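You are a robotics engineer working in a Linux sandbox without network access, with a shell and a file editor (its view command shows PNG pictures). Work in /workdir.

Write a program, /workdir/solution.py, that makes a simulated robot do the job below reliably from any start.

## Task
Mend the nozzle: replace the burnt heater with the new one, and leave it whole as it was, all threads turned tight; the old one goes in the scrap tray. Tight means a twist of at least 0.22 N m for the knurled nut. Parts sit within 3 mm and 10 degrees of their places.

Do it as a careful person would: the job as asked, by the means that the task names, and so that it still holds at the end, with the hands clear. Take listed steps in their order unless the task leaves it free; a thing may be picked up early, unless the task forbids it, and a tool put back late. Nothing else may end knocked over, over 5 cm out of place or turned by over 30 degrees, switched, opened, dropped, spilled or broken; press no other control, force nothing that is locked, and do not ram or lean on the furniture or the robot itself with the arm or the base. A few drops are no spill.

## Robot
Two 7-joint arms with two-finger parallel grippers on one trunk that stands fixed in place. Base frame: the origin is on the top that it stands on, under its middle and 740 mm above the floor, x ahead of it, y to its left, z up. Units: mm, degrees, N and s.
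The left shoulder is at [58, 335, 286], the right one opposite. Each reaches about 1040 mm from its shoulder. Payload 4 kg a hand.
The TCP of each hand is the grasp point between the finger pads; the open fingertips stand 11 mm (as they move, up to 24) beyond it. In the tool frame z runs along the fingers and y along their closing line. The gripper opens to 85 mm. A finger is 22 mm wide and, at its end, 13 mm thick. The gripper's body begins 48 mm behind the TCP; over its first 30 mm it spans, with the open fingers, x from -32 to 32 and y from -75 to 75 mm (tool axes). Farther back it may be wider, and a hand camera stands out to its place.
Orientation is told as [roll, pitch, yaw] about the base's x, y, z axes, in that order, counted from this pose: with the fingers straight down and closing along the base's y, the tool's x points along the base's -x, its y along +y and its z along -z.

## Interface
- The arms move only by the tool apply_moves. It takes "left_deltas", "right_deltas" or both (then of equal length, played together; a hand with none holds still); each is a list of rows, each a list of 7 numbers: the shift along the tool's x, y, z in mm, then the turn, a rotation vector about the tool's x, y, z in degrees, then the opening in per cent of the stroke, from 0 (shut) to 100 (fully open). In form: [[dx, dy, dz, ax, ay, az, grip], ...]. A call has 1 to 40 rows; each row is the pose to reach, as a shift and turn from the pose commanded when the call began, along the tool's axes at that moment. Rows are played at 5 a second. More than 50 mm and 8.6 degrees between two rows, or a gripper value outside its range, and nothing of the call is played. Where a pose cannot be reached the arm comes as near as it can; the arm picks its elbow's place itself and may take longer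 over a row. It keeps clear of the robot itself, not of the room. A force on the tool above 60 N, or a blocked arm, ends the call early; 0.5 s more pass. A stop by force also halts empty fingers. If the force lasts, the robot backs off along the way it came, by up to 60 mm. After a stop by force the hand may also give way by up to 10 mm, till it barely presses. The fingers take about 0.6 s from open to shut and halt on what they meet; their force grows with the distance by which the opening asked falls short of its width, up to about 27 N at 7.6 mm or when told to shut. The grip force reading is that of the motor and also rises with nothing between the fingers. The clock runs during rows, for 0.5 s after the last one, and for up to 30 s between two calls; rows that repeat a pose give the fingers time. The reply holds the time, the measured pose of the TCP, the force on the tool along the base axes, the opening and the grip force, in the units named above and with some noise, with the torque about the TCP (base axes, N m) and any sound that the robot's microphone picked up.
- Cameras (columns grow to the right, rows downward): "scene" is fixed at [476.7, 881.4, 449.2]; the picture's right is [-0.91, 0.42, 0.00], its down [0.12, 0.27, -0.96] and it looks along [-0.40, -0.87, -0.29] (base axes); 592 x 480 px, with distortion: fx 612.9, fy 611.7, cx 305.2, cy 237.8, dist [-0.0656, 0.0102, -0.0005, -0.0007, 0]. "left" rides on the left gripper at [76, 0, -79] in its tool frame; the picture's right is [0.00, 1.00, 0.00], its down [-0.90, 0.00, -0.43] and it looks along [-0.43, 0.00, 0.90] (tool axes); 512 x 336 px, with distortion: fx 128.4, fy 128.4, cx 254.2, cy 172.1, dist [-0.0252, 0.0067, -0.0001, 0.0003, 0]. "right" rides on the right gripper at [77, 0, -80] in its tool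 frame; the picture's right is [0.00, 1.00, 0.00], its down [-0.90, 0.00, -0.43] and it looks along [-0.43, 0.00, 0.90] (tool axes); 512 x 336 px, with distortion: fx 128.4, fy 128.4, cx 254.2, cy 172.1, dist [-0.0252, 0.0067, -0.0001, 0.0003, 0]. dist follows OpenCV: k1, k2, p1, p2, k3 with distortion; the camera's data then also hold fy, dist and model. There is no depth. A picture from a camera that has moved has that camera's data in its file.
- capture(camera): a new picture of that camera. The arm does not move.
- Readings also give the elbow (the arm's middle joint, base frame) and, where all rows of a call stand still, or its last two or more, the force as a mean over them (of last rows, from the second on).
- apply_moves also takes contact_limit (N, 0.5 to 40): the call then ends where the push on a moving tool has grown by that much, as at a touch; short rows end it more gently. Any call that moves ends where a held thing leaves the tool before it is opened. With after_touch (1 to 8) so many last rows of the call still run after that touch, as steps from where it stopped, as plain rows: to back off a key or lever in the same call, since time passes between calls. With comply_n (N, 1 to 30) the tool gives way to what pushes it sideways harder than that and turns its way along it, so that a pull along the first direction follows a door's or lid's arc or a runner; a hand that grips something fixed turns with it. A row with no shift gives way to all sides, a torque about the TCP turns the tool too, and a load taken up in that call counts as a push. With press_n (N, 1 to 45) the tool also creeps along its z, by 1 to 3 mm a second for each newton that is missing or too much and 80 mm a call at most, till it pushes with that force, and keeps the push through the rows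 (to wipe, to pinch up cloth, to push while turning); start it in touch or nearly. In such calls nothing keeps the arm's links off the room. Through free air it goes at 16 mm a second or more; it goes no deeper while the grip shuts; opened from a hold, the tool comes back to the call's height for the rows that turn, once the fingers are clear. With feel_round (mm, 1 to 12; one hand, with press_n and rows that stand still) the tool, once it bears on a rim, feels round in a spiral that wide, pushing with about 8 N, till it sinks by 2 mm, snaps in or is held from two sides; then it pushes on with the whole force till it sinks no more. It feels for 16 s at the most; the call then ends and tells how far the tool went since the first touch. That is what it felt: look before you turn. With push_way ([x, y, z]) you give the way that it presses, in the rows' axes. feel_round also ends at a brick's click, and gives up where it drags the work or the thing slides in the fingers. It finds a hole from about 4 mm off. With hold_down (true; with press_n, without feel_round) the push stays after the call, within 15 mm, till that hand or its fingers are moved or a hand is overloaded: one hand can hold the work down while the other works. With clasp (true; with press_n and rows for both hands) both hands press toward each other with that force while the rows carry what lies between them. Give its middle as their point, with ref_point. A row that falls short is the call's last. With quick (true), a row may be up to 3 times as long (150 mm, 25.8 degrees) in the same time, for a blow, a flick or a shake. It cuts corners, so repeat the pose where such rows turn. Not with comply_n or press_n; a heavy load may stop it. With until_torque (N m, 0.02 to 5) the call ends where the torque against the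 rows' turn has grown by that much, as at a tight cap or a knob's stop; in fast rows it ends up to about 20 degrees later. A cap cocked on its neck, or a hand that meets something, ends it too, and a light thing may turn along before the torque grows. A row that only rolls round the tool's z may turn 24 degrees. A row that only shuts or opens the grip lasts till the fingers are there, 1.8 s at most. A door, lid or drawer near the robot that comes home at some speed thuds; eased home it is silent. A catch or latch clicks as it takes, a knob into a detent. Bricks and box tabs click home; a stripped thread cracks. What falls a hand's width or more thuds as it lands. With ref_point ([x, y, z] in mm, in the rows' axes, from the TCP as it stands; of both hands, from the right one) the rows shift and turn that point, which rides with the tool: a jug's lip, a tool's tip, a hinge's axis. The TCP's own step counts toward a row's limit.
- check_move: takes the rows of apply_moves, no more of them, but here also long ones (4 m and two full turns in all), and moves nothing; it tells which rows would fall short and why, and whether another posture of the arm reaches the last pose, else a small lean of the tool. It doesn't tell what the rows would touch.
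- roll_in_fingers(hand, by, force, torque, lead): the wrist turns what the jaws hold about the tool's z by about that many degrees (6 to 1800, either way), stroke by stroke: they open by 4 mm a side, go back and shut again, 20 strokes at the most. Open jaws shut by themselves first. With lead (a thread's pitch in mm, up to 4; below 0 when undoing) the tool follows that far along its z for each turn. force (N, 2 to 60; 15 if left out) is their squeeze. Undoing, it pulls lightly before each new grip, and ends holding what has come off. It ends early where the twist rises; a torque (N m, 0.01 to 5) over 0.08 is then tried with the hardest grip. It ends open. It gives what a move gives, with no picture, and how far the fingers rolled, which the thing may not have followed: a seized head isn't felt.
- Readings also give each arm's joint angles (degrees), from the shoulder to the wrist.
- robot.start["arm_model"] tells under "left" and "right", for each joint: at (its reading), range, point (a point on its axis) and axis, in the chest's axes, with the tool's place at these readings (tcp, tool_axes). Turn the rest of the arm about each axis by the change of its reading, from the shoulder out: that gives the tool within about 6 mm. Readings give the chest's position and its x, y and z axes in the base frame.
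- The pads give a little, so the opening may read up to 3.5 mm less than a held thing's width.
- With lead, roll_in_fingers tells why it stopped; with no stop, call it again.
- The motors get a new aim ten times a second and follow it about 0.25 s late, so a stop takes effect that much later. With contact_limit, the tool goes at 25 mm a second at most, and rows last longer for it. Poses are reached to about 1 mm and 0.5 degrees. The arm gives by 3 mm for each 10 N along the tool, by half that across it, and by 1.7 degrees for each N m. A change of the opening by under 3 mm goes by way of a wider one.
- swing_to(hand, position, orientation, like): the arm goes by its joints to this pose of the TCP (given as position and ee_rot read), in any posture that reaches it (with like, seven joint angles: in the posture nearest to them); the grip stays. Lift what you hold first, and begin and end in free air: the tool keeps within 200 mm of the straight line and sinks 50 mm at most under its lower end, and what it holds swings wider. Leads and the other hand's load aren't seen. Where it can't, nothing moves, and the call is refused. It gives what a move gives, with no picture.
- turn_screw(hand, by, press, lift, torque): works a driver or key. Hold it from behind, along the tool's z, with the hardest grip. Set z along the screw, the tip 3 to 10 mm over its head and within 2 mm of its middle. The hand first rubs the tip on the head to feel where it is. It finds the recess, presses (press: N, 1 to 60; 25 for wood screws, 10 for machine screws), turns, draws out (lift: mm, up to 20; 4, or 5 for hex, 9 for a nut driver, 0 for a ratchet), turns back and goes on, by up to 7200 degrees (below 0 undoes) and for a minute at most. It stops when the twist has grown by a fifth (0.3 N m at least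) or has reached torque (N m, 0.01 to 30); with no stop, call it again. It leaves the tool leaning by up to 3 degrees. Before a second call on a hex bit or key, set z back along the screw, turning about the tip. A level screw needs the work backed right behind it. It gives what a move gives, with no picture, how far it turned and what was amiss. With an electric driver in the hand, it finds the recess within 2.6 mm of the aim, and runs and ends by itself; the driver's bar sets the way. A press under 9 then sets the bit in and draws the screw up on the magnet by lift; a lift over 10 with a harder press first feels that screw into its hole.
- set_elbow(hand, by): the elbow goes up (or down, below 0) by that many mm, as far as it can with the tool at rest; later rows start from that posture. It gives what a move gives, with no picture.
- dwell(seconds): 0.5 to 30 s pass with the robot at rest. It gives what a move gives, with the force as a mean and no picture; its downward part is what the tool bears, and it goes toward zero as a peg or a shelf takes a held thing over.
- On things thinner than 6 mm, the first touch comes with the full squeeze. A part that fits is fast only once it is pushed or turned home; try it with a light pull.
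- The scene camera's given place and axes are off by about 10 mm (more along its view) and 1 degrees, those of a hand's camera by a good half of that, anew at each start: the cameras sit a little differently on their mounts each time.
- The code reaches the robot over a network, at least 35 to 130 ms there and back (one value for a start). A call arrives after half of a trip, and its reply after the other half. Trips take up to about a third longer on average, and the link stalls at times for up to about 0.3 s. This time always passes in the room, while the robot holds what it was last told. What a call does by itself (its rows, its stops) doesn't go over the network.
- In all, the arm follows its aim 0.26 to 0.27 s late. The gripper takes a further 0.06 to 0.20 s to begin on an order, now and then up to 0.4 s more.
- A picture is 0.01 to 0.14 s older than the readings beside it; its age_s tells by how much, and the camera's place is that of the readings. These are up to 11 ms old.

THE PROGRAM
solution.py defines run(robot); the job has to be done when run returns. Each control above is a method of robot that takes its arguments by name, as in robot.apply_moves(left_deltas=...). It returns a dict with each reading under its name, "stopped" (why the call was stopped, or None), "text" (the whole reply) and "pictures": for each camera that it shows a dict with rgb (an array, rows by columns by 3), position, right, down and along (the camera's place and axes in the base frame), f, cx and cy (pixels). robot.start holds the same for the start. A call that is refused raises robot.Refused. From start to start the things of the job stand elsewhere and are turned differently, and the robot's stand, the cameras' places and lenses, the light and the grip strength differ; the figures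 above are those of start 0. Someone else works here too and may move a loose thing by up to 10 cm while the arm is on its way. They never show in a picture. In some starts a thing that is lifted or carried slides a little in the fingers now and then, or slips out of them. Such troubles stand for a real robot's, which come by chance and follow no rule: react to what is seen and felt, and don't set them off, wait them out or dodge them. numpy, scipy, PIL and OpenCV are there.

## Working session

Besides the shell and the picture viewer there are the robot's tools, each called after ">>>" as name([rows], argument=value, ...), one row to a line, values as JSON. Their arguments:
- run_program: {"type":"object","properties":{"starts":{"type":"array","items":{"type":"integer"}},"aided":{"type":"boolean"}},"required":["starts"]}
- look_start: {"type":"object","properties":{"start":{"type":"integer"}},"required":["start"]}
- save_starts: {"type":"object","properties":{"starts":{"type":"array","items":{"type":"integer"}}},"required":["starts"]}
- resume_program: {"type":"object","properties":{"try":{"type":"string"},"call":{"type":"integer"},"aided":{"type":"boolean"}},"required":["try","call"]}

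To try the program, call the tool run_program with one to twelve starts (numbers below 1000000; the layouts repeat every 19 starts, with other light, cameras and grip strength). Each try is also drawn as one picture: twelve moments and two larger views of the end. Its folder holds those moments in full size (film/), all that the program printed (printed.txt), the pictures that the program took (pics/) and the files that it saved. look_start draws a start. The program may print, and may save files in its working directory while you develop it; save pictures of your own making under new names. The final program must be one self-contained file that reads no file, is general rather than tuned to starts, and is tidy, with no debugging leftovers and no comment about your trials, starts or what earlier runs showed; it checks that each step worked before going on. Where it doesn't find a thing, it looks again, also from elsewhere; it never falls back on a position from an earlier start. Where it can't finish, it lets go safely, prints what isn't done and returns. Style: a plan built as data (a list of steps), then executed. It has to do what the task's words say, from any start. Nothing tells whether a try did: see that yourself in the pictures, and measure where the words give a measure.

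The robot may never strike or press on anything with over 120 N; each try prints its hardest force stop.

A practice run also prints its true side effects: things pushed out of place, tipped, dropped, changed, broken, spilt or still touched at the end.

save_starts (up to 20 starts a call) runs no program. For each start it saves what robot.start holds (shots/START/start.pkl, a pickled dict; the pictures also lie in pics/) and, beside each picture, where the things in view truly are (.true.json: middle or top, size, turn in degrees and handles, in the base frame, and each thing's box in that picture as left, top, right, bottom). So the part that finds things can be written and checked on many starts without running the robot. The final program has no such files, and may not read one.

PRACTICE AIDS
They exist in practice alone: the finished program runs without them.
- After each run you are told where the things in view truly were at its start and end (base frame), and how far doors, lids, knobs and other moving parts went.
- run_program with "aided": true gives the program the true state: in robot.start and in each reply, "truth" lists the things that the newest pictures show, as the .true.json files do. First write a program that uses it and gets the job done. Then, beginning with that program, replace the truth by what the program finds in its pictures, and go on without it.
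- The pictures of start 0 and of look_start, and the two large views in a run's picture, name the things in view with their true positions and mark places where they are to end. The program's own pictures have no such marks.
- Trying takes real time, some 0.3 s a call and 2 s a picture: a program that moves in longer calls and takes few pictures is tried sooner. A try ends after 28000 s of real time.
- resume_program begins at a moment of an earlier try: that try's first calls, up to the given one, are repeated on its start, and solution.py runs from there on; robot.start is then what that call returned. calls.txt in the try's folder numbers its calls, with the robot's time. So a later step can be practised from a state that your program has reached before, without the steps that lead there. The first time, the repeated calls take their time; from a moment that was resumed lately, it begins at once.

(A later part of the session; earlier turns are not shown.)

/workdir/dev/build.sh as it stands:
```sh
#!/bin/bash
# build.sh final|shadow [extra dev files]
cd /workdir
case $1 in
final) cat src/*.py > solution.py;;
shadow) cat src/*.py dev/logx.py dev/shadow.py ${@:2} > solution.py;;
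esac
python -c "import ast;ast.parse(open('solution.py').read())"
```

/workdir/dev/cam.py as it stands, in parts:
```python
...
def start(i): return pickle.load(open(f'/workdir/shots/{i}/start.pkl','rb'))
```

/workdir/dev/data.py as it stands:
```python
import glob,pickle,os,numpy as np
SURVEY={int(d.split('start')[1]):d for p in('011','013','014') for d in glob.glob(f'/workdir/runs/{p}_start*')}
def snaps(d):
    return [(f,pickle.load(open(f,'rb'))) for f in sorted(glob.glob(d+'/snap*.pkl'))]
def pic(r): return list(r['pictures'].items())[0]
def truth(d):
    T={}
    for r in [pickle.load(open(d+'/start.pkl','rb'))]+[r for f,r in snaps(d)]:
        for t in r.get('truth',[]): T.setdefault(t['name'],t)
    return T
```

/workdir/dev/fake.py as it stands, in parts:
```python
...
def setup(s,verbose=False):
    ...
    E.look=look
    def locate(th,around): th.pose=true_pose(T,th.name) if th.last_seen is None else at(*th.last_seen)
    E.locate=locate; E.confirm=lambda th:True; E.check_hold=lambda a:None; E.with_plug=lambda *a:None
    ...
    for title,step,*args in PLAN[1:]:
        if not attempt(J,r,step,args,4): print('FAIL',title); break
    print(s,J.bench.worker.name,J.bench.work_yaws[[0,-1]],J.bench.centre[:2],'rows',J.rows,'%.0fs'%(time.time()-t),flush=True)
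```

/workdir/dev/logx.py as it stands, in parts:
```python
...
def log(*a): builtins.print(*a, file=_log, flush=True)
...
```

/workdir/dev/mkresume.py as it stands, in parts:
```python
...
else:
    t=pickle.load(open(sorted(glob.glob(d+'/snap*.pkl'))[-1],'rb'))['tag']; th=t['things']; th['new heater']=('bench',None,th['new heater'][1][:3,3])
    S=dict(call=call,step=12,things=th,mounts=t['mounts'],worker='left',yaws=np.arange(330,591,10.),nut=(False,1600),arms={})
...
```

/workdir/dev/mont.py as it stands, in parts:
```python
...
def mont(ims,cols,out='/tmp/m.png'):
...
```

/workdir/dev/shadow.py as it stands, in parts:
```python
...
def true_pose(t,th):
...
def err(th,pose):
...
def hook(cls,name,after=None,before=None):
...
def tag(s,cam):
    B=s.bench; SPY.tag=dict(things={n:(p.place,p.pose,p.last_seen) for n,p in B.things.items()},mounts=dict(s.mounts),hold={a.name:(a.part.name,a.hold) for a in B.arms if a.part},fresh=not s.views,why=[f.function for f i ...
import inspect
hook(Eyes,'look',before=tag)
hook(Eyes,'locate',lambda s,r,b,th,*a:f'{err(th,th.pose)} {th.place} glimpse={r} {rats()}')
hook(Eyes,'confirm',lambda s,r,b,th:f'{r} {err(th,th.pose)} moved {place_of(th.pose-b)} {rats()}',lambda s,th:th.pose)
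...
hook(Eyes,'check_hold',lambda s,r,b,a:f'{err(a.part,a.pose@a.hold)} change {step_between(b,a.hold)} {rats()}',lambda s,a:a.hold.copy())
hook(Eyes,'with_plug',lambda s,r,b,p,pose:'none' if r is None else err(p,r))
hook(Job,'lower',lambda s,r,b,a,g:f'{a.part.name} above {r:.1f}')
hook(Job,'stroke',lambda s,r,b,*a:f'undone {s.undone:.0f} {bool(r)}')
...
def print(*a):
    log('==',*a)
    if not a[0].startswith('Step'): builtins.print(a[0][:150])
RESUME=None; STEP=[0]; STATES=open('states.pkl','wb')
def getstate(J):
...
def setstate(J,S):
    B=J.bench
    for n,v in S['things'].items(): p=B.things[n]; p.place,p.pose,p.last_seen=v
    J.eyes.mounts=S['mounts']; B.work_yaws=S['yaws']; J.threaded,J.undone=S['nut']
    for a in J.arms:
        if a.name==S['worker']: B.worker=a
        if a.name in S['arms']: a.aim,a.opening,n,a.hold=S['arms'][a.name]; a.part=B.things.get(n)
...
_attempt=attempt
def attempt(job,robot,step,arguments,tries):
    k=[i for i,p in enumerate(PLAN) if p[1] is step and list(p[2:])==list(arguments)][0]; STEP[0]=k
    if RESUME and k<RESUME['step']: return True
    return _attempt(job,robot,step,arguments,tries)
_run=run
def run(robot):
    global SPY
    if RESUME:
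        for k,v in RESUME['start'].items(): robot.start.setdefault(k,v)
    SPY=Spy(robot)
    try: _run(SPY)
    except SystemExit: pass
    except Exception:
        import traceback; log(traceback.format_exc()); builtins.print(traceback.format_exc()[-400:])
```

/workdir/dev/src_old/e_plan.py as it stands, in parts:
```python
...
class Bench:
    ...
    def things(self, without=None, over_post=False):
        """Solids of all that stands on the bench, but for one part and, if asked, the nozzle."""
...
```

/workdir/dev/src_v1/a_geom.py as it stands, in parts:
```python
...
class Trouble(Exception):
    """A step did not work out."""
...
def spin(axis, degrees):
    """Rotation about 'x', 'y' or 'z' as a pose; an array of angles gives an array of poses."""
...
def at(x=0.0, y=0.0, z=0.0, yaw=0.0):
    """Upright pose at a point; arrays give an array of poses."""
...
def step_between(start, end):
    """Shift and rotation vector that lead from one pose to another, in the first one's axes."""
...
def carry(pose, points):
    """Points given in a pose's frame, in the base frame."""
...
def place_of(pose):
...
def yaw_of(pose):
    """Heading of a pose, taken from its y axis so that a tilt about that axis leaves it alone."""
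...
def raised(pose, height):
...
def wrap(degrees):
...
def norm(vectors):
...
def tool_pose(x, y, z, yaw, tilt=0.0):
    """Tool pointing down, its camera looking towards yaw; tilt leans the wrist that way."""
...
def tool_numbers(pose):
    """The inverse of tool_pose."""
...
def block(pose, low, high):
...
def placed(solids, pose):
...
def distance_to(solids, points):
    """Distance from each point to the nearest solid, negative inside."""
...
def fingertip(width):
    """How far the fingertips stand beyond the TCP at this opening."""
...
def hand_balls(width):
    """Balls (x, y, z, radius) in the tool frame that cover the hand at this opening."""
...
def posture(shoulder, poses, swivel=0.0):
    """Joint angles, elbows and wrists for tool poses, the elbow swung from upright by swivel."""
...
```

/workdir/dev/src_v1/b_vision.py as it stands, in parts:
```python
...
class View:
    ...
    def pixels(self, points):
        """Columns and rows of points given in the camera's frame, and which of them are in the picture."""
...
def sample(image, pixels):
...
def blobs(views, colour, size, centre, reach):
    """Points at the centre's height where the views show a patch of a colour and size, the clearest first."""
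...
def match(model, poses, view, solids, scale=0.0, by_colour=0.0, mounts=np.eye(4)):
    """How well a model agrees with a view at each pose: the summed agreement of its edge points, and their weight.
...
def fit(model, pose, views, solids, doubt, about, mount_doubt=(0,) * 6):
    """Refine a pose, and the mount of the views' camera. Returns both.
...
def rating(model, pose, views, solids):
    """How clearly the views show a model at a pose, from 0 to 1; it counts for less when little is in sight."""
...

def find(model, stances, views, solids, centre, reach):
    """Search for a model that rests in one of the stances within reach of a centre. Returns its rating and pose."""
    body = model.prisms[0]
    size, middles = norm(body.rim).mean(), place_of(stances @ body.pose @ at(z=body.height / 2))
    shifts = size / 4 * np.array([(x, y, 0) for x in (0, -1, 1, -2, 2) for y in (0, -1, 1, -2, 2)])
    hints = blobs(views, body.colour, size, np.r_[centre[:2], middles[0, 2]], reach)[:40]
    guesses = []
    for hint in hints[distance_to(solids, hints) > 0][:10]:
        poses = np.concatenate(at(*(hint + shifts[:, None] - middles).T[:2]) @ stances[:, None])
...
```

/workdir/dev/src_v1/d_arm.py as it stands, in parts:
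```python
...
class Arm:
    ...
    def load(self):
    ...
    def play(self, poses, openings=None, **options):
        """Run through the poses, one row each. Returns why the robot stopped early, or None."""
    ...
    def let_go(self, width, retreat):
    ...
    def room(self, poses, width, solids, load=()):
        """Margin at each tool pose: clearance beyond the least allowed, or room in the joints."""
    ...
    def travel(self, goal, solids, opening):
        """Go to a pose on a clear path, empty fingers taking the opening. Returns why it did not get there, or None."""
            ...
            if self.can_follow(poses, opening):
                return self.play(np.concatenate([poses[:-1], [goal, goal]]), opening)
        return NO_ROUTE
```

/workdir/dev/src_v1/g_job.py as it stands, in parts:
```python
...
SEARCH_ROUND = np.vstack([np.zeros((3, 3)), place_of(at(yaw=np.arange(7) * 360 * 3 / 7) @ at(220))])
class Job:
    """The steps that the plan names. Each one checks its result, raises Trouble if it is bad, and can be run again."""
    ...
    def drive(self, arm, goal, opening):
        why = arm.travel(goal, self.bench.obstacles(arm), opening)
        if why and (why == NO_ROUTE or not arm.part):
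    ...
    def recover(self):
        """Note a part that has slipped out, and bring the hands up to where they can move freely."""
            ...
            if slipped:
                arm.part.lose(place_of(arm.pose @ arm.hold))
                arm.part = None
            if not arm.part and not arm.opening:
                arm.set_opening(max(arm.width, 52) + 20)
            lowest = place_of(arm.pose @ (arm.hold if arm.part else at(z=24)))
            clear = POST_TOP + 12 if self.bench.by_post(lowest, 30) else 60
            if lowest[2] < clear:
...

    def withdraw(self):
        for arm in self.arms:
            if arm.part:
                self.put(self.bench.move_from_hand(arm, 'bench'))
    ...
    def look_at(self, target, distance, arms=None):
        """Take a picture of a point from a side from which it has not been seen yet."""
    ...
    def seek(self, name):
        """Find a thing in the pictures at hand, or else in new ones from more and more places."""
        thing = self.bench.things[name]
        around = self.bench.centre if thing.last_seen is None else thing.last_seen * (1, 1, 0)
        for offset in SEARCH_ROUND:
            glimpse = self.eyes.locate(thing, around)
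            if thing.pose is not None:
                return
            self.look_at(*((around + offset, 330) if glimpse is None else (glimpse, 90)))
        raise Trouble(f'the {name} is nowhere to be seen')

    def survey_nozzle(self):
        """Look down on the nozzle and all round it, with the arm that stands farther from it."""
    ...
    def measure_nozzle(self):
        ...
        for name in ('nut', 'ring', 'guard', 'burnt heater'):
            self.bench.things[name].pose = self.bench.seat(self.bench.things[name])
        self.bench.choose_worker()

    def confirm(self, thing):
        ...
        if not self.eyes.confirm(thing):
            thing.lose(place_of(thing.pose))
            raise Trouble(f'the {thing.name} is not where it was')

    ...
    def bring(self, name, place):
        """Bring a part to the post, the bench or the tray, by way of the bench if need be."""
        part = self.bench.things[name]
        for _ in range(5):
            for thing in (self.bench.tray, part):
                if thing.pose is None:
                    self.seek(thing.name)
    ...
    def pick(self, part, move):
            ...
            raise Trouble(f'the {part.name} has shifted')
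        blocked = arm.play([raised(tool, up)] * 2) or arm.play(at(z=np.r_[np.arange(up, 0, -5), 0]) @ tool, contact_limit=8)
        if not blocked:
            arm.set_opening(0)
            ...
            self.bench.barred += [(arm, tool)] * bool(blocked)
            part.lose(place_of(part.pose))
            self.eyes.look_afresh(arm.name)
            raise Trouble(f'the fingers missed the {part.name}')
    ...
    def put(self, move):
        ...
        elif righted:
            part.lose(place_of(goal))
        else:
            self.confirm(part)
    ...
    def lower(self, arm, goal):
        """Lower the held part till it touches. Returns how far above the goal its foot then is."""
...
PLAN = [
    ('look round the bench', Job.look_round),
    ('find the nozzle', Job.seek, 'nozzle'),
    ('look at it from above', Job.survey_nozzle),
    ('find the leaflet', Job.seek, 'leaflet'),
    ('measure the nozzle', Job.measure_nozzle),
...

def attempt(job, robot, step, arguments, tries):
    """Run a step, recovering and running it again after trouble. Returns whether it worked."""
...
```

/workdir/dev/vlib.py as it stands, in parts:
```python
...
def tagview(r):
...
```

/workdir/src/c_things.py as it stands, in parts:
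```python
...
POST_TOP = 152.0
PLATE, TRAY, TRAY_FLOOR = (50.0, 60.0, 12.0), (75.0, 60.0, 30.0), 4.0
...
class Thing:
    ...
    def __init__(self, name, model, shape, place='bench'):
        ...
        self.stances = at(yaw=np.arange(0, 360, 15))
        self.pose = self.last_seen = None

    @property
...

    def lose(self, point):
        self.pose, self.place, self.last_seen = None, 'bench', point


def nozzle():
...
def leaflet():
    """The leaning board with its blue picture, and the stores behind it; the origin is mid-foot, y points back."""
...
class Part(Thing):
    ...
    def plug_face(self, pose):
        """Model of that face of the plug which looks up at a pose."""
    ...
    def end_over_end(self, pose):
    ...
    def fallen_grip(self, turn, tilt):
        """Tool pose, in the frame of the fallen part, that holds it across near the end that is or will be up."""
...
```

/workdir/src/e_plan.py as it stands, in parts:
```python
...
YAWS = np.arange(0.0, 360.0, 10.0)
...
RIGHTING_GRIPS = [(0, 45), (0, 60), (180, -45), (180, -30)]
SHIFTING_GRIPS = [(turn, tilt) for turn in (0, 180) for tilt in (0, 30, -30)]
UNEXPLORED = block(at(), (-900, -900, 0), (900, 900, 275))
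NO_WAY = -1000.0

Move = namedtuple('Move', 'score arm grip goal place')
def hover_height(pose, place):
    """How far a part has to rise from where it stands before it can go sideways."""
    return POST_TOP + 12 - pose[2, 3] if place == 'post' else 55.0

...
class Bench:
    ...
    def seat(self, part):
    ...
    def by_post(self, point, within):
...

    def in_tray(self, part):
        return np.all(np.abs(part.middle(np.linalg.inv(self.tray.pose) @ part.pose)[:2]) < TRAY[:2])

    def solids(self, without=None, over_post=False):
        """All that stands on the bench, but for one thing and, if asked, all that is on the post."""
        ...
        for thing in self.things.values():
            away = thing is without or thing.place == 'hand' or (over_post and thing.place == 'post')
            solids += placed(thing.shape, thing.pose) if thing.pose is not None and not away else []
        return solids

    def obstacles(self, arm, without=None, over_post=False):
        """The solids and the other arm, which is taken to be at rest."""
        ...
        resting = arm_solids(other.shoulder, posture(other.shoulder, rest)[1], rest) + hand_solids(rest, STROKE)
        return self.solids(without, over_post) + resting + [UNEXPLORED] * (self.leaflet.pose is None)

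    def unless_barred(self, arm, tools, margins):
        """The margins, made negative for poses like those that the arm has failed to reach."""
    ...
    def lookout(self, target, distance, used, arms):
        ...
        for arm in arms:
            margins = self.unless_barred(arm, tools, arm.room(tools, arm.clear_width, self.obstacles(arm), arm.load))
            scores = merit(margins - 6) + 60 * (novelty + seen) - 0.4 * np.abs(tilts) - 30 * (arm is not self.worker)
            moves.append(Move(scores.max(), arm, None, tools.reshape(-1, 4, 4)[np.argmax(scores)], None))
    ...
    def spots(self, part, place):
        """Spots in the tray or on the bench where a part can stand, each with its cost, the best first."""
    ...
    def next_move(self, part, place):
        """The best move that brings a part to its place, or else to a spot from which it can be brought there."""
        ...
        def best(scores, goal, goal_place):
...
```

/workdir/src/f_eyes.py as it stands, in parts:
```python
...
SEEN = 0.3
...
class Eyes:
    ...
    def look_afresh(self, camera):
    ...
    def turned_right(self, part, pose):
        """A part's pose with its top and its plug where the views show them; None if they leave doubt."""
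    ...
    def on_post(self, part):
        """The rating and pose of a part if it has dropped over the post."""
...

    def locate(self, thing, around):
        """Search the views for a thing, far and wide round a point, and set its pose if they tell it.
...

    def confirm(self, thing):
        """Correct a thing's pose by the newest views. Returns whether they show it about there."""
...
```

```bash
cd /workdir && cat > dev/ed.py <<'E'
def sub(f,a,b,n=1):
    f='/workdir/'+f; s=open(f).read(); assert s.count(a)>=1,(f,a); assert n==0 or s.count(a)==n,(f,a,s.count(a)); open(f,'w').write(s.replace(a,b))
def between(f,a,b,new):
    f='/workdir/'+f; s=open(f).read(); i=s.index(a); j=s.index(b,i) if b else len(s); open(f,'w').write(s[:i]+new+s[j:])
E
python - <<'E'
exec(open('/workdir/dev/ed.py').read())
f='src/c_things.py'
sub(f,"        self.pose = self.last_seen = None\n","        self.pose, self.lost = None, True\n")
sub(f,'''    def lose(self, point):
        self.pose, self.place, self.last_seen = None, 'bench', point

''','')
f='src/e_plan.py'
sub(f,"UNEXPLORED = block(at(), (-900, -900, 0), (900, 900, 275))\n","UNEXPLORED, LOOSE_THINGS = (block(at(), (-900, -900, 0), (900, 900, top)) for top in (275, 60))\n")
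sub(f,"if place == 'post' else 55.0","if place == 'post' else 70.0")
sub(f,"""            away = thing is without or thing.place == 'hand' or (over_post and thing.place == 'post')
            solids += placed(thing.shape, thing.pose) if thing.pose is not None and not away else []
""","""            if not (thing is without or thing.lost or thing.place == 'hand' or (over_post and thing.place == 'post')):
                solids += placed(thing.shape, thing.pose)
""")
sub(f,"[UNEXPLORED] * (self.leaflet.pose is None)","[UNEXPLORED] * self.leaflet.lost")
sub(f,"""            margins = self.unless_barred(arm, tools, arm.room(tools, arm.clear_width, self.obstacles(arm), arm.load))
""","""            margins = arm.room(tools, arm.clear_width, self.obstacles(arm) + [LOOSE_THINGS], arm.load)
            margins = self.unless_barred(arm, tools, margins)
""")
f='src/f_eyes.py'
between(f,"    def locate(","    def confirm(",'''    def locate(self, thing):
        """Search the views for a lost thing and set its pose if they tell it. Returns where it was glimpsed, or None."""
        bench, last = self.bench, thing.pose
        around = bench.centre if last is None else place_of(last)
        grade, pose = find(thing.model, thing.stances, self.views, bench.solids(), around, 0 if last is None else 160)
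        if not isinstance(thing, Part):
            thing.pose, thing.lost = (pose, False) if grade > SEEN else (last, True)
            return None
        place = 'bench' if pose is None or not bench.in_tray(thing, pose) else 'tray'
        if last is not None and bench.by_post(around, 25):
            grade, pose, place = max((grade, pose, place), (*self.on_post(thing), 'post'), key=lambda guess: guess[0])
        if grade < SEEN:
            return None
        if last is not None and pose[2, 2] > 0.5:
            pose = at(*place_of(pose), yaw_of(last))
        known = self.turned_right(thing, raised(pose, TRAY_FLOOR * (place == 'tray')))
        if known is not None and len(self.views) > 2:
            thing.pose, thing.place, thing.lost, thing.tumbled = known, place, False, False
        return thing.middle(pose)

''')
sub('src/e_plan.py','''    def in_tray(self, part):
        return np.all(np.abs(part.middle(np.linalg.inv(self.tray.pose) @ part.pose)[:2]) < TRAY[:2])''','''    def in_tray(self, part, pose):
        return np.all(np.abs(part.middle(np.linalg.inv(self.tray.pose) @ pose)[:2]) < TRAY[:2])''')
f='src/b_vision.py'
between(f,"def find(",None,'''def find(model, stances, views, solids, centre, comb):
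    """Search for a model that rests in one of the stances. Returns its rating and pose.

    It is tried at patches of its colour, and everywhere within the distance comb of a centre.
    """
    body = model.prisms[0]
    size, middles = norm(body.rim).mean(), place_of(stances @ body.pose @ at(z=body.height / 2))
    shifts = size / 4 * np.array([(x, y, 0) for x in (0, -1, 1, -2, 2) for y in (0, -1, 1, -2, 2)])
    centre = np.r_[centre[:2], middles[0, 2]]
    patches = blobs(views, body.colour, size, centre, 600)[:40]
    grid = 1.25 * size * np.array([(x, y, 0) for x in range(-9, 10) for y in range(-9, 10)])
    hints = np.vstack([patches[distance_to(solids, patches) > 0][:10], centre + grid[norm(grid) < comb]])
    guesses = []
    for hint in hints[distance_to(solids, hints) > 0]:
        poses = np.concatenate(at(*(hint + shifts[:, None] - middles).T[:2]) @ stances[:, None])
        totals = sum(match(model, poses, view, solids, size / 5, 0.8)[0] for view in views)
        guesses.append((totals.max(), poses[np.argmax(totals)]))
    found = [(0.0, None)]
    for _, pose in sorted(guesses, key=lambda guess: -guess[0])[:3]:
        middle = at(*place_of(pose @ body.pose @ at(z=body.height / 2)))
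        pose, _ = fit(model, pose, views, solids, (size / 6, size / 6, 0, 0, 0, 7 * (len(stances) > 1)), middle)
        found.append((rating(model, pose, views, solids), pose))
    return max(found, key=lambda guess: guess[0])
''')
f='src/g_job.py'
sub(f,"why = arm.travel(goal, self.bench.obstacles(arm), opening)","why = arm.travel(goal, self.bench.obstacles(arm) + [LOOSE_THINGS], opening)")
sub(f,"""                arm.part.lose(place_of(arm.pose @ arm.hold))
                arm.part = None
""","""                part, arm.part = arm.part, None
                part.pose, part.lost, part.tumbled = arm.pose @ arm.hold, True, True
""")
sub(f,"clear = POST_TOP + 12 if self.bench.by_post(lowest, 30) else 60","clear = POST_TOP + 12 if self.bench.by_post(lowest, 30) else 70")
between(f,"        thing = self.bench.things[name]\n        around","    def survey_nozzle",'''        thing = self.bench.things[name]
        around = self.bench.centre if thing.pose is None else place_of(thing.pose) * (1, 1, 0)
        for offset in SEARCH_ROUND:
            glimpse = self.eyes.locate(thing)
            if not thing.lost:
                return
            self.look_at(*((around + offset, 330) if glimpse is None else (glimpse, 100)))
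        raise Trouble(f'the {name} is nowhere to be seen')

''')
sub(f,"""            self.bench.things[name].pose = self.bench.seat(self.bench.things[name])
""","""            part = self.bench.things[name]
            part.pose, part.lost = self.bench.seat(part), False
""")
sub(f,"            thing.lose(place_of(thing.pose))\n","            thing.lost = True\n")
sub(f,"        for _ in range(5):\n            for thing in (self.bench.tray, part):\n                if thing.pose is None:","        for _ in range(7):\n            for thing in (self.bench.tray, part):\n                if thing.lost:")
sub(f,"            part.lose(place_of(part.pose))\n","            part.lost = True\n")
sub(f,"            part.lose(place_of(goal))\n","            part.lost = True\n")
between(f,"def attempt(",None,'''def attempt(job, step, arguments, tries):
    """Run a step, recovering and running it again after trouble. Returns whether it worked."""
    for count in range(tries):
        try:
            if count:
                job.recover()
            step(job, *arguments)
            return True
        except Exception as trouble:
            print(f'Trouble: {trouble}.')
    return False


def run(robot):
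    job = Job(robot)
    for index, (title, step, *arguments) in enumerate(PLAN):
        print(f'Step {index + 1}: {title}.')
        if not attempt(job, step, arguments, 7):
            attempt(job, Job.withdraw, (), 2)
            print('Not done: ' + '; '.join(title for title, *_ in PLAN[index:]) + '.')
            return
    print('The nozzle is mended.')
''')
sub(f,"    def withdraw(self):\n","    def withdraw(self):\n        self.recover()\n")
sub('src/d_arm.py',"""                return self.play(np.concatenate([poses[:-1], [goal, goal]]), opening)
""","""                why = self.play(np.concatenate([poses[:-1], [goal, goal]]), opening)
                if np.abs(step_between(self.aim, self.pose)).max() > 2:
                    self.aim = self.pose
                return why
""")
f='dev/shadow.py'
sub(f,"(p.place,p.pose,p.last_seen)","(p.place,p.pose,p.lost,getattr(p,'tumbled',0))",2)
sub(f,"p.place,p.pose,p.last_seen=v","p.place,p.pose,p.lost,p.tumbled=v")
sub(f,"{err(th,th.pose)} {th.place} glimpse","{err(th,th.pose)} {th.place} lost={th.lost} glimpse")
sub(f,"lambda s,r,b,p,pose:'none'","lambda s,r,b,p,*pose:'none'")
sub(f,"hook(Job,'lower'","hook(Eyes,'holes_shown',lambda s,r,b,p,pose:f'{r:.3f} {pose[:3,2]}')\nhook(Job,'lower'")
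sub(f,"def attempt(job,robot,step,arguments,tries):","def attempt(job,step,arguments,tries):")
sub(f,"_attempt(job,robot,step,arguments,tries)","_attempt(job,step,arguments,tries)")
sub(f,"    log('==',*a)\n","    log('==',*a)\n    if sys.exc_info()[0] not in (None,Trouble): log(traceback.format_exc())\n")
sub(f,"import inspect\n","import inspect,sys,traceback\n")
sub(f,"        import traceback; log(","        log(")
sub('dev/mkresume.py',"th=t['things']; th['new heater']=('bench',None,th['new heater'][1][:3,3])","th={n:(v[0],v[1],False,False) for n,v in t['things'].items()}; th['new heater']=('bench',th['new heater'][1],True,True)")
f='dev/fake.py'
sub(f,"def locate(th,around): th.pose=true_pose(T,th.name) if th.last_seen is None else at(*th.last_seen)","def locate(th): th.pose=true_pose(T,th.name) if th.pose is None else th.pose; th.lost=False")
sub(f,"attempt(J,r,step,args,4)","attempt(J,step,args,4)")
E
cat > dev/p1.py <<'E'
def lay(J,p):
    B=J.bench; a=B.worker; best=None
    grip0=tool_pose(0,0,p.height-13,0,-30)@at(z=8-fingertip(2*p.radius))
    m=B.margins(a,p,at(*place_of(p.pose),YAWS)@grip0,p.pose,p.place)
    if p.key=='plug': m=np.where(np.abs(np.abs(wrap(YAWS-yaw_of(p.pose)))-90)<50,m,-1)
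    y=YAWS[np.argmax(m)]; grip=at(yaw=y-yaw_of(p.pose))@grip0
    if m.max()<1: log('no grip',p.name); return
    J.pick(p,Move(0,a,grip,None,'bench'))
    for spot,cost in B.spots(p,'bench'):
        goals=spot@at(yaw=YAWS)@at(z=p.radius)@spin('y',90)@at(z=-p.height/2)@at(yaw=yaw_of(p.pose)-y)
        m=B.margins(a,p,goals@grip,spot,'bench'); gap=distance_to(B.solids(p),place_of(spot)+(0,0,10))
        sc=min(m.max(),20)+min(gap,90)/3
        if best is None or sc>best[0]: best=(sc,goals[np.argmax(m)])
    goal=best[1]; J.travel(a,raised(goal,70)@grip); J.lower(a,goal); a.let_go(p.clear_opening,raised(a.aim,70)); p.pose,p.lost,p.tumbled,p.place=goal,True,True,'bench'; J.eyes.look_afresh(a.name)
    for d in (330,330,100): J.look_at(p.middle(goal),d)
def prelude(J):
    B=J.bench; J.eyes.look_afresh(B.worker.name); J.seek('new heater')
    for n in ('guard','burnt heater'):
        p=B.things[n]
        for k in range(3):
            try:
                if p.lost: J.seek(n)
                lay(J,p); J.seek(n); break
            except Trouble as e:
                print('T %s'%e); J.recover()
                if p.tumbled: break
E
python dev/mkresume.py runs/019_start1 116 && bash dev/build.sh shadow dev/res.py dev/p1.py && export OMP_NUM_THREADS=1 && python dev/fake.py 1 | tail -3
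python - <<'E'
exec(open('/workdir/dev/vlib.py').read())
S=snaps('runs/020_start1'); r0=S[0][1]
class R: start=pickle.load(open('runs/019_start1/start.pkl','rb'))
J=Job(R); B=J.bench; E=J.eyes
for n,v in r0['tag']['things'].items(): p=B.things[n]; p.place,p.pose=v[:2]; p.lost=p.pose is None
V=[tagview(r) for f,r in S]
g=B.things['guard']; g.lost=True; E.views=[V[5]]; t=time.time(); print(E.locate(g),time.time()-t)
h=B.things['new heater']; h.pose=at(200,-350,100); h.tumbled=True; E.views=V[:3]; t=time.time(); print(E.locate(h),h.lost,h.pose[:3,2],time.time()-t)
B.worker=J.arms[0]; B.work_yaws=np.arange(330,591,10.); g.lost=False
for k in range(2):
  t=time.time(); m=B.next_move(h,'post'); print(m.arm.name,m.score,tool_numbers(h.pose@m.grip),tool_numbers(m.goal@m.grip),m.goal[:3,2],m.goal[:3,3],time.time()-t); h.pose=m.goal
E
```

```text
step 12
   ring post left 24 [  62. -150.   92.   30.   -0.] [ 170. -150.  132.   30.   -0.]
   nut post left 25 [ 170.  -30.   95. -130.   -0.] [ 170. -150.  144. -130.   -0.]
1 left [330. 590.] [ 170. -150.] rows 2109.0 3s
[258.04  18.83  30.  ] 1.3800532817840576
[ 150.91 -344.61   20.5 ] False [-0.98  0.18 -0.  ] 6.866852760314941Traceback (most recent call last):
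  File "<stdin>", line 11, in <module>
  File "e_plan", line 195, in next_move
  File "e_plan", line 169, in righting_move
  File "e_plan", line 27, in best_of
Trouble: no arm has room to stand the new heater up
```

```bash
cd /workdir && cat > /tmp/t2.py <<'E'
exec(open('/workdir/dev/vlib.py').read())
S=snaps('runs/020_start1'); r0=S[0][1]
class R: start=pickle.load(open('runs/019_start1/start.pkl','rb'))
J=Job(R); B=J.bench; E=J.eyes
for n,v in r0['tag']['things'].items(): p=B.things[n]; p.place,p.pose=v[:2]; p.lost=p.pose is None
h=B.things['new heater']; h.lost=False; h.pose=at(151,-344.6,20.5,170)@spin('y',90)@at(z=-25)@at(yaw=70)
B.worker=J.arms[0]; B.work_yaws=np.arange(330,591,10.)
E
cat /tmp/t2.py - <<'E' | python -
for g in SHIFTING_GRIPS+[(0,-45),(180,45),(180,60)]:
    T=h.pose@h.fallen_grip(*g); a=J.arms[0]
    hb=hand_balls(63); d=distance_to(B.obstacles(a,h),carry(T,hb[:,:3]))-hb[:,3]
    print(g,[round(float(B.margins(a,h,T,h.pose,'bench')),1) for a in J.arms],posture(a.shoulder,T)[0].round(),d.min(),hb[d.argmin()])
E
```

```text
(0, 0) [-29.7, -73.8] [ 83.  66.   0.  45.  -0.  69. -73.] -29.710063934326172 [ -38.    0. -100.   25.]
(0, 30) [-80.5, -80.5] [  97.   65.    0.   56.   35.   62. -105.] -80.4734992980957 [   0.    0. -165.   43.]
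(0, -30) [-38.2, -4.2] [ 71.  88.  -0.   1. -27. 105. -65.] 30.536903381347656 [-5.   37.5  11.24  8.  ]
(180, 0) [-56.3, -73.8] [ 83.  66.   0.  45.   0.  69. 107.] -56.339813232421875 [ 80. -14. -90.  22.]
(180, 30) [-38.2, -59.9] [ 71.  88.  -0.   1. -27. 105. 115.] -4.558128356933594 [ 80. -14. -90.  22.]
(180, -30) [-80.5, -80.5] [97. 65.  0. 56. 35. 62. 75.] -80.4734992980957 [   0.    0. -165.   43.]
(0, -45) [-38.3, 7.8] [ 67.  92.   0.   1. -39. 110. -63.] 31.852516174316406 [-5.   37.5  11.24  8.  ]
(180, 45) [-38.3, -60.0] [ 67.  92.  -0.   1. -39. 110. 117.] 29.34001922607422 [ 80. -14. -90.  22.]
(180, 60) [-38.4, -60.0] [ 64.  97.   0.   1. -51. 116. 117.] 23.761077880859375 [   0.    0. -280.   43.]
```

```bash
cd /workdir && sed -i 's/for tilt in (0, 30, -30)\]/for tilt in (0, 15, -15, 30, -30, 45, -45)]/' src/e_plan.py && cat /tmp/t2.py - <<'E' | OMP_NUM_THREADS=1 python -
for k in range(3):
  t=time.time(); m=B.next_move(h,'post'); print(m.arm.name,m.score,tool_numbers(h.pose@m.grip),tool_numbers(m.goal@m.grip),m.goal[:3,2],m.goal[:3,3],time.time()-t); h.pose=m.goal
E
bash dev/build.sh shadow dev/res.py dev/p1.py
```

```text
left 0.5919242046569757 [ 142.85 -343.16   34.41  170.    -15.  ] [ 210.35 -273.93   34.41   60.    -15.  ] [0.5  0.87 0.  ] [ 193.71 -302.75   20.5 ] 0.5591964721679688
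left 19.803079966225194 [ 215.81 -264.47   32.97 -120.    -30.  ] [ 188.55 -306.37   44.2    60.     60.  ] [ 0. -0.  1.] [ 182.32 -317.17   -0.  ] 0.5577600002288818
left 15.873684293958876 [ 182.32 -317.17   59.    150.     -0.  ] [ 169.82 -149.2   109.     20.17   -0.  ] [-0. -0.  1.] [ 169.82 -149.2    50.  ] 0.0748147964477539
```

```bash
cd /workdir && python - <<'E'
exec(open('/workdir/dev/ed.py').read())
sub('src/g_job.py',"""        blocked = arm.play([raised(tool, up)] * 2) or arm.play(at(z=np.r_[np.arange(up, 0, -5), 0]) @ tool, contact_limit=8)
""","""        way_down = at(z=np.r_[np.arange(up, 0, -5), 0]) @ tool
        blocked = arm.play(way_down[[0, 0]]) or arm.play(way_down, contact_limit=8) or norm(place_of(arm.pose - tool)) > 3
""")
E
bash dev/build.sh shadow dev/res.py dev/p1.py
```

```text
(no output)
```

>>> resume_program(try="019_start1", call=116, aided=true)

```text
start 1: the program ran to its end; ended at 628 s after 80 calls; force stops 0; side effects: none; picture: runs/021_start1/film.png
truly, at the start (base frame, mm): heater middle [197.0, -363.0, 25.0], turned -19.0 degrees; heat guard middle [170.0, -150.0, 80.0], turned -90.0 degrees; clamp ring middle [170.0, -150.0, 115.0], turned -90.0 degrees; knurled nut middle [170.0, -150.0, 126.0], turned -90.0 degrees; burnt heater middle [158.0, -150.0, 75.0], turned -90.0 degrees; scrap tray top [150.0, 130.0, 4.0], turned -93.0 degrees; leaflet middle [411.0, -65.0, 133.0], turned -91.0 degrees
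truly, at the end (base frame, mm): heater middle [149.0, -356.0, 16.0], turned -100.0 degrees; heat guard middle [251.0, -43.0, 30.0], turned -89.0 degrees; clamp ring middle [61.0, -150.0, 5.0], turned -90.0 degrees; knurled nut middle [170.0, -28.0, 8.0], turned 125.0 degrees; burnt heater middle [-11.0, -209.0, 16.0], turned 145.0 degrees; scrap tray top [150.0, 130.0, 4.0], turned -93.0 degrees
T the guard did not come up: stopped in row 8 (left hand): the held thing left the tool; the commanded pose is now the measured one
T the burnt heater is nowhere to be seen
Trouble: the left arm did not get there: there is no clear way.
Trouble: no arm has room to stand the new heater up.
Trouble: no arm has room to stand the new heater up.
Trouble: no arm has room to stand the new heater up.
Trouble: no arm has room to stand the new heater up.
Trouble: no arm has room to stand the new heater up.
Trouble: no arm has room to stand the new heater up.
Not done: fit the new heater; refit the heat guard; refit the clamp ring; screw the nut on tight; take the hands away.
```

```bash
cd /workdir; cat > dev/lg.sh <<'E'
#!/bin/bash
# lg.sh run [width]: the log without plain moves
grep -vE '^   #[0-9]+ (apply|swing)[^S]*$' /workdir/runs/$1*/log.txt | sed -E "s/'name': '[a-z ]*', //; s/'size': [^]]*\], //; s/, 'foot_top_z[^}]*//; s/  +/ /g" | cut -c1-${2:-210}
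E
chmod +x dev/lg.sh; dev/lg.sh 021
```

```text
 #117 snap000_left
with_plug new heater FALLEN mid=[ 151.5 -344.5 20.5] axis=[-0.98, 0.19, 0.0] truth={'centre': [149.0, -356.0, 16.0], 'yaw': -100.0, 'tilt': 90} 0.2s
locate new heater FALLEN mid=[ 200.6 -350.3 25. ] axis=[0.0, 0.0, 1.0] truth={'centre': [149.0, -356.0, 16.0], 'yaw': -100.0, 'tilt': 90} bench lost=True glimpse=[ 151.5 -344.5 20.5] [0.52, 0.54, 0.19] 2.7s
 #120 snap001_left
with_plug new heater FALLEN mid=[ 151.5 -344.6 20.5] axis=[-0.98, 0.18, -0.0] truth={'centre': [149.0, -356.0, 16.0], 'yaw': -100.0, 'tilt': 90} 0.4s
locate new heater FALLEN mid=[ 200.6 -350.3 25. ] axis=[0.0, 0.0, 1.0] truth={'centre': [149.0, -356.0, 16.0], 'yaw': -100.0, 'tilt': 90} bench lost=True glimpse=[ 151.5 -344.6 20.5] [0.6, 0.6, 0.6] 4.3s
 #123 snap002_left
with_plug new heater FALLEN mid=[ 151.6 -344.5 20.5] axis=[-0.98, 0.18, -0.0] truth={'centre': [149.0, -356.0, 16.0], 'yaw': -100.0, 'tilt': 90} 0.6s
locate new heater FALLEN mid=[ 151.6 -344.5 20.5] axis=[-0.98, 0.18, -0.0] truth={'centre': [149.0, -356.0, 16.0], 'yaw': -100.0, 'tilt': 90} bench lost=False glimpse=[ 151.6 -344.5 20.5] [0.6, 0.6, 0.6] 6.6s
 #126 snap003_left
confirm True guard at [251.2 -42.8 0. ] err [ 0.2 -0.8 0. ] yaw 1.2 tilt 0.0/0 moved [ 0.9 -0.8 0. ] [0.38] 0.1s
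 #130 apply l t331/47 p[250.9 -49.1 113.4] r[0.1 -29.8 90.1] F[-0.5 0.1 0.1] T-0.01 w0.0 q[77 48 12 79 2 82 23] STOP 8: the held thing left the tool 
== T the guard did not come up: stopped in row 8 (left hand): the held thing left the tool; the commanded pose is now the measured one
 #132 snap004_left
 #135 snap005_left
confirm True burnt heater at [150.4 132. 4. ] err [ 0.9 -0. 0. ] yaw 0.2 tilt 0.0/0 moved [-0.7 0.1 0. ] [0.54] 0.1s
 #142 apply l t354/77 p[17.3 -191.2 44.1] r[-0.4 60.0 49.6] F[1.3 -0.2 -1.1] T0.03 w39.3 q[28 81 -58 124 11 -20 78] STOP 13: touch 
lower burnt heater above 16.3 5.2s
 #144 snap006_left
 #147 snap007_left
 #150 snap008_left
 #154 snap009_left
with_plug none 0.7s
locate burnt heater FALLEN mid=[ 2. -209.7 20.5] axis=[0.64, 0.77, 0.0] truth={'centre': [-11.0, -209.0, 16.0], 'yaw': 145.0, 'tilt': 90} bench lost=True glimpse=[ -2.4 -215. 20.5] [0.63, 0.63, 0.63] 8.9s
 #157 snap010_left
with_plug none 0.7s
locate burnt heater FALLEN mid=[ 2. -209.7 20.5] axis=[0.64, 0.77, 0.0] truth={'centre': [-11.0, -209.0, 16.0], 'yaw': 145.0, 'tilt': 90} bench lost=True glimpse=[ -2.2 -215.1 20.5] [0.6, 0.6, 0.6] 10.4s
 #160 snap011_left
with_plug none 0.7s
locate burnt heater FALLEN mid=[ 2. -209.7 20.5] axis=[0.64, 0.77, 0.0] truth={'centre': [-11.0, -209.0, 16.0], 'yaw': 145.0, 'tilt': 90} bench lost=True glimpse=[ -2.2 -215.1 20.5] [0.6, 0.6, 0.6] 13.2s
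 #163 snap012_left
with_plug none 0.7s
locate burnt heater FALLEN mid=[ 2. -209.7 20.5] axis=[0.64, 0.77, 0.0] truth={'centre': [-11.0, -209.0, 16.0], 'yaw': 145.0, 'tilt': 90} bench lost=True glimpse=[ -2. -215.2 20.5] [0.58, 0.58, 0.58] 15.9s
 #164 check left hand would fall short: row 14 (row 14: the arm would meet the other arm; short by 13.0 mm and 7 ... eft hand would fall short: row 14 (row 14: the arm would meet the other arm; short by 13.0 mm
 #167 snap013_left
with_plug none 0.7s
locate burnt heater FALLEN mid=[ 2. -209.7 20.5] axis=[0.64, 0.77, 0.0] truth={'centre': [-11.0, -209.0, 16.0], 'yaw': 145.0, 'tilt': 90} bench lost=True glimpse=[ -2.1 -215.1 20.5] [0.59, 0.59, 0.59] 17.7s
 #170 snap014_left
with_plug none 0.7s
locate burnt heater FALLEN mid=[ 2. -209.7 20.5] axis=[0.64, 0.77, 0.0] truth={'centre': [-11.0, -209.0, 16.0], 'yaw': 145.0, 'tilt': 90} bench lost=True glimpse=[ -2.1 -215. 20.5] [0.6, 0.6, 0.6] 20.8s
 #173 snap015_left
with_plug none 0.7s
locate burnt heater FALLEN mid=[ 2. -209.7 20.5] axis=[0.64, 0.77, 0.0] truth={'centre': [-11.0, -209.0, 16.0], 'yaw': 145.0, 'tilt': 90} bench lost=True glimpse=[ -2.1 -215. 20.5] [0.6, 0.6, 0.6] 20.7s
 #176 snap016_left
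with_plug none 0.7s
locate burnt heater FALLEN mid=[ 2. -209.7 20.5] axis=[0.64, 0.77, 0.0] truth={'centre': [-11.0, -209.0, 16.0], 'yaw': 145.0, 'tilt': 90} bench lost=True glimpse=[ -2.2 -214.9 20.5] [0.61, 0.61, 0.61] 24.0s
 #179 snap017_left
with_plug none 0.7s
locate burnt heater FALLEN mid=[ 2. -209.7 20.5] axis=[0.64, 0.77, 0.0] truth={'centre': [-11.0, -209.0, 16.0], 'yaw': 145.0, 'tilt': 90} bench lost=True glimpse=[ -2.2 -214.9 20.5] [0.61, 0.61, 0.61] 26.2s
 #182 snap018_left
with_plug none 0.8s
locate burnt heater FALLEN mid=[ 2. -209.7 20.5] axis=[0.64, 0.77, 0.0] truth={'centre': [-11.0, -209.0, 16.0], 'yaw': 145.0, 'tilt': 90} bench lost=True glimpse=[ -2.2 -214.9 20.5] [0.62, 0.62, 0.62] 35.7s
 #185 snap019_left
== T the burnt heater is nowhere to be seen
== Step 1: look round the bench.
== Step 2: find the nozzle.
== Step 3: look at it from above.
== Step 4: find the leaflet.
== Step 5: measure the nozzle.
== Step 6: find the scrap tray.
== Step 7: find the new heater.
== Step 8: unscrew the nut.
== Step 9: set the nut aside.
== Step 10: set the clamp ring aside.
== Step 11: set the heat guard aside.
== Step 12: put the burnt heater in the scrap tray.
== Step 13: fit the new heater.
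next_move left bench score 0 put [ 210.3 -273.9 34.4 60. -15. ] 0.6s
 #186 check left hand would fall short: row 36 (row 36: the arm would meet the robot's body; short by 12.0 mm an ... ort by 12.0 mm and 6.0 degrees; no clear posture reaches the last pose from here; it does wit
 #187 check left hand would fall short: row 21 (row 21: the arm would meet the robot's body; short by 8.0 mm and ... hort by 8.0 mm and 4.0 degrees; no clear posture reaches the last pose from here; it does wit
 #188 check left hand would fall short: row 21 (row 21: the arm would meet the robot's body; short by 12.0 mm an ... ort by 12.0 mm and 1.0 degrees; no clear posture reaches the last pose from here; it does wit
 #189 check left hand would fall short: row 36 (row 36: the arm would meet the robot's body; short by 6.0 mm and ... hort by 6.0 mm and 0.0 degrees; no clear posture reaches the last pose from here; it does wit
 #190 check left hand would fall short: row 38 (row 38: the arm would meet the robot's body; short by 8.0 mm and ... hort by 8.0 mm and 4.0 degrees; no clear posture reaches the last pose from here; it does wit
 #191 check left hand would fall short: row 20 (row 20: the arm would meet the robot's body; short by 13.0 mm an ... ort by 13.0 mm and 6.0 degrees; no clear posture reaches the last pose from here; it does wit
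 #192 check left hand would fall short: row 32 (row 32: the arm would meet the robot's body; short by 12.0 mm an ... ort by 12.0 mm and 2.0 degrees; no clear posture reaches the last pose from here; it does wit
 #193 check left hand would fall short: row 38 (row 38: the arm would meet the robot's body; short by 8.0 mm and ... hort by 8.0 mm and 0.0 degrees; no clear posture reaches the last pose from here; it does wit
== Trouble: the left arm did not get there: there is no clear way.
== Trouble: no arm has room to stand the new heater up.
== Trouble: no arm has room to stand the new heater up.
== Trouble: no arm has room to stand the new heater up.
== Trouble: no arm has room to stand the new heater up.
== Trouble: no arm has room to stand the new heater up.
== Trouble: no arm has room to stand the new heater up.
== Not done: fit the new heater; refit the heat guard; refit the clamp ring; screw the nut on tight; take the hands away.
```

```bash
cd /workdir && cat >> dev/vlib.py <<'E'
def crop_at(v,p,half=40,size=300,text=''):
    u,w,_=v.pixels(carry(np.linalg.inv(v.frame),[p])); x0,y0=int(u[0]-half),int(w[0]-half)
    im=Image.fromarray(v.picture['rgb']).crop((x0,y0,x0+2*half,y0+2*half)).resize((size,size),Image.BICUBIC); ImageDraw.Draw(im).text((2,2),text,fill=(255,0,255)); return im
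def job_at(d,r):
    class R: start=pickle.load(open(d+'/start.pkl','rb'))
    if 'arm_model' not in R.start: R.start=dict(pickle.load(open('/workdir/runs/019_start1/start.pkl','rb')),**R.start)
    J=Job(R)
    for n,v in r['tag']['things'].items(): p=J.bench.things[n]; p.place,p.pose=v[:2]; p.lost=p.pose is None or v[2] is True; p.tumbled=len(v)>3 and v[3]
    return J
E
python - <<'E'
exec(open('/workdir/dev/vlib.py').read())
S=snaps('runs/021_start1')
mont([crop_at(tagview(S[k][1]),(-2,-215,20),32,300,str(k)) for k in (6,9,10,11,12,13,14,15)],4)
E
```

```text
(no output)
```

View /tmp/m.png

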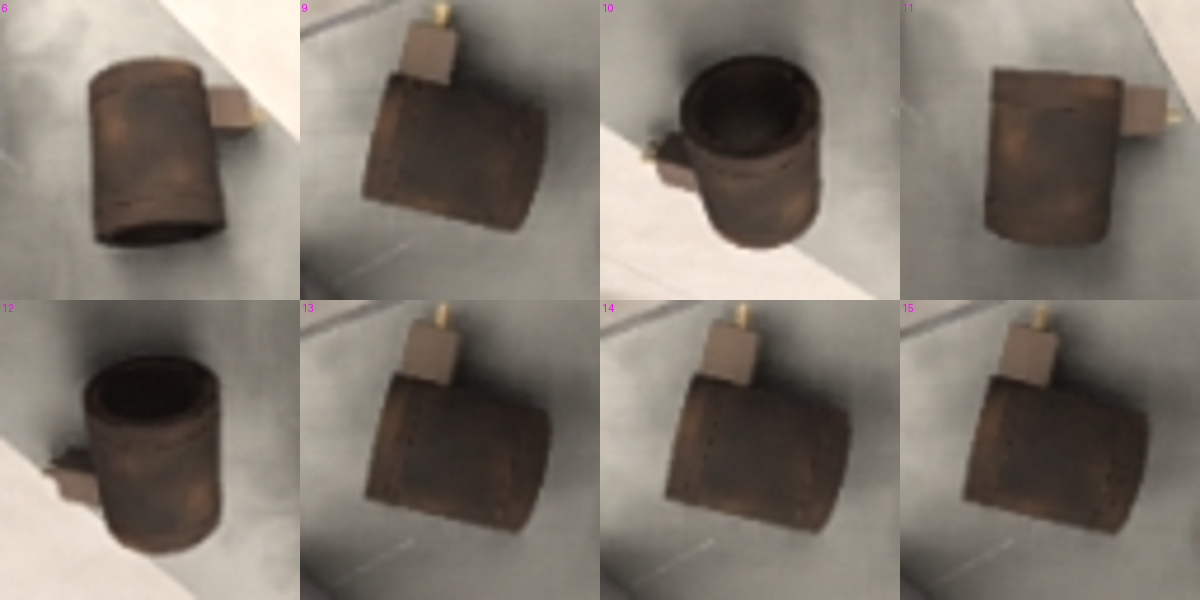

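```bash
cd /workdir && cat > /tmp/t3.py <<'E'
exec(open('/workdir/dev/vlib.py').read())
S=snaps('runs/021_start1'); J=job_at('runs/021_start1',S[9][1]); B=J.bench; E=J.eyes; p=B.things['burnt heater']; p.plug_colour=''
V=[tagview(r) for f,r in S]
g,P=find(p.model,p.stances,V[9:12],B.solids(),np.array([0,-200,0.]),0)
for vs in ([6],[7],[8],[9],[10],[11],[12],[6,7,8],[6,9,10],[9,10,11,12]):
    E.views=views=[V[k] for k in vs]; solids=B.solids(p)
    poses=np.concatenate([q@at(yaw=np.arange(0,360,5)) for q in (P,p.end_over_end(P))]); tips=place_of(poses@at(37,0,11)); poses,tips=poses[tips[:,2]>3],tips[tips[:,2]>3]
    ev=np.array([sum(match(p.plug_face(q),q[None],v,solids,1.5,0.8)[:,0] for v in views) for q in poses])
    out=[]
    for c in (0.2,0.3):
        e=ev@(1,-c); b=e.argmax(); out+=[tips[b].round(),round(e[b],1),round(e[norm(tips-tips[b])>20].max(),1)]
    print(vs,*out)
E
OMP_NUM_THREADS=1 python /tmp/t3.py
```

```text
[6] [-560. -778.   47.] 7.3 6.8 [-560. -778.   47.] 5.3 4.8
[7] [-585. -793.    5.] 0.0 0.0 [-585. -793.    5.] 0.0 0.0
[8] [-534. -841.   17.] 4.8 2.5 [-534. -841.   17.] 2.8 0.5
[9] [-585. -793.    5.] 0.0 0.0 [-585. -793.    5.] 0.0 0.0
[10] [-521. -815.   44.] 9.5 9.2 [-521. -815.   44.] 7.5 7.2
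[11] [-585. -793.    5.] 0.0 0.0 [-585. -793.    5.] 0.0 0.0
[12] [-516. -820.   30.] 10.6 10.3 [-516. -820.   30.] 8.6 8.3
[6, 7, 8] [-535. -841.   11.] 9.7 8.8 [-535. -841.   11.] 5.7 4.8
[6, 9, 10] [-536. -839.    5.] 14.4 13.9 [-536. -839.    5.] 10.4 9.9
[9, 10, 11, 12] [-516. -820.   33.] 18.9 17.8 [-516. -820.   33.] 14.9 13.8
```

```bash
cd /workdir && sed -i 's/np.array(\[0,-200,0.\]),0)/np.array([0,-200,0.]),40)/' /tmp/t3.py && cat >> /tmp/t3.py <<'E'
for k in (6,9,11):
    v=V[k]; print(sample(v.rgb,v.pixels(carry(np.linalg.inv(v.frame),[[p.middle(P)+(0,0,20)]]))))
E
OMP_NUM_THREADS=1 python /tmp/t3.py
```

```text
[6] [ -39. -206.   11.] 5.7 3.8 [ -39. -206.   11.] 3.7 1.8
[7] [ -40. -205.   17.] 5.6 4.4 [ -40. -205.   17.] 3.6 2.4
[8] [ -38. -207.    5.] 8.1 4.2 [ -38. -207.    5.] 6.1 2.2
[9] [ -40. -206.   14.] 5.7 2.6 [ -40. -206.   14.] 3.7 0.6
[10] [ -38. -207.    5.] 10.5 4.1 [ -38. -207.    5.] 8.5 2.1
[11] [ -39. -207.   33.] 4.1 3.2 [ -39. -207.   33.] 2.1 1.2
[12] [ -38. -207.    5.] 8.5 5.1 [ -38. -207.    5.] 6.5 3.1
[6, 7, 8] [ -39. -207.    8.] 18.3 8.8 [ -39. -207.    8.] 12.3 2.8
[6, 9, 10] [ -38. -207.    5.] 19.4 7.1 [ -38. -207.    5.] 13.4 1.1
[9, 10, 11, 12] [ -38. -207.    5.] 26.4 7.3 [ -38. -207.    5.] 18.4 -0.7
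[[[0.46 0.42 0.37]]]
[[[0.28 0.25 0.24]]]
[[[0.34 0.31 0.28]]]
```

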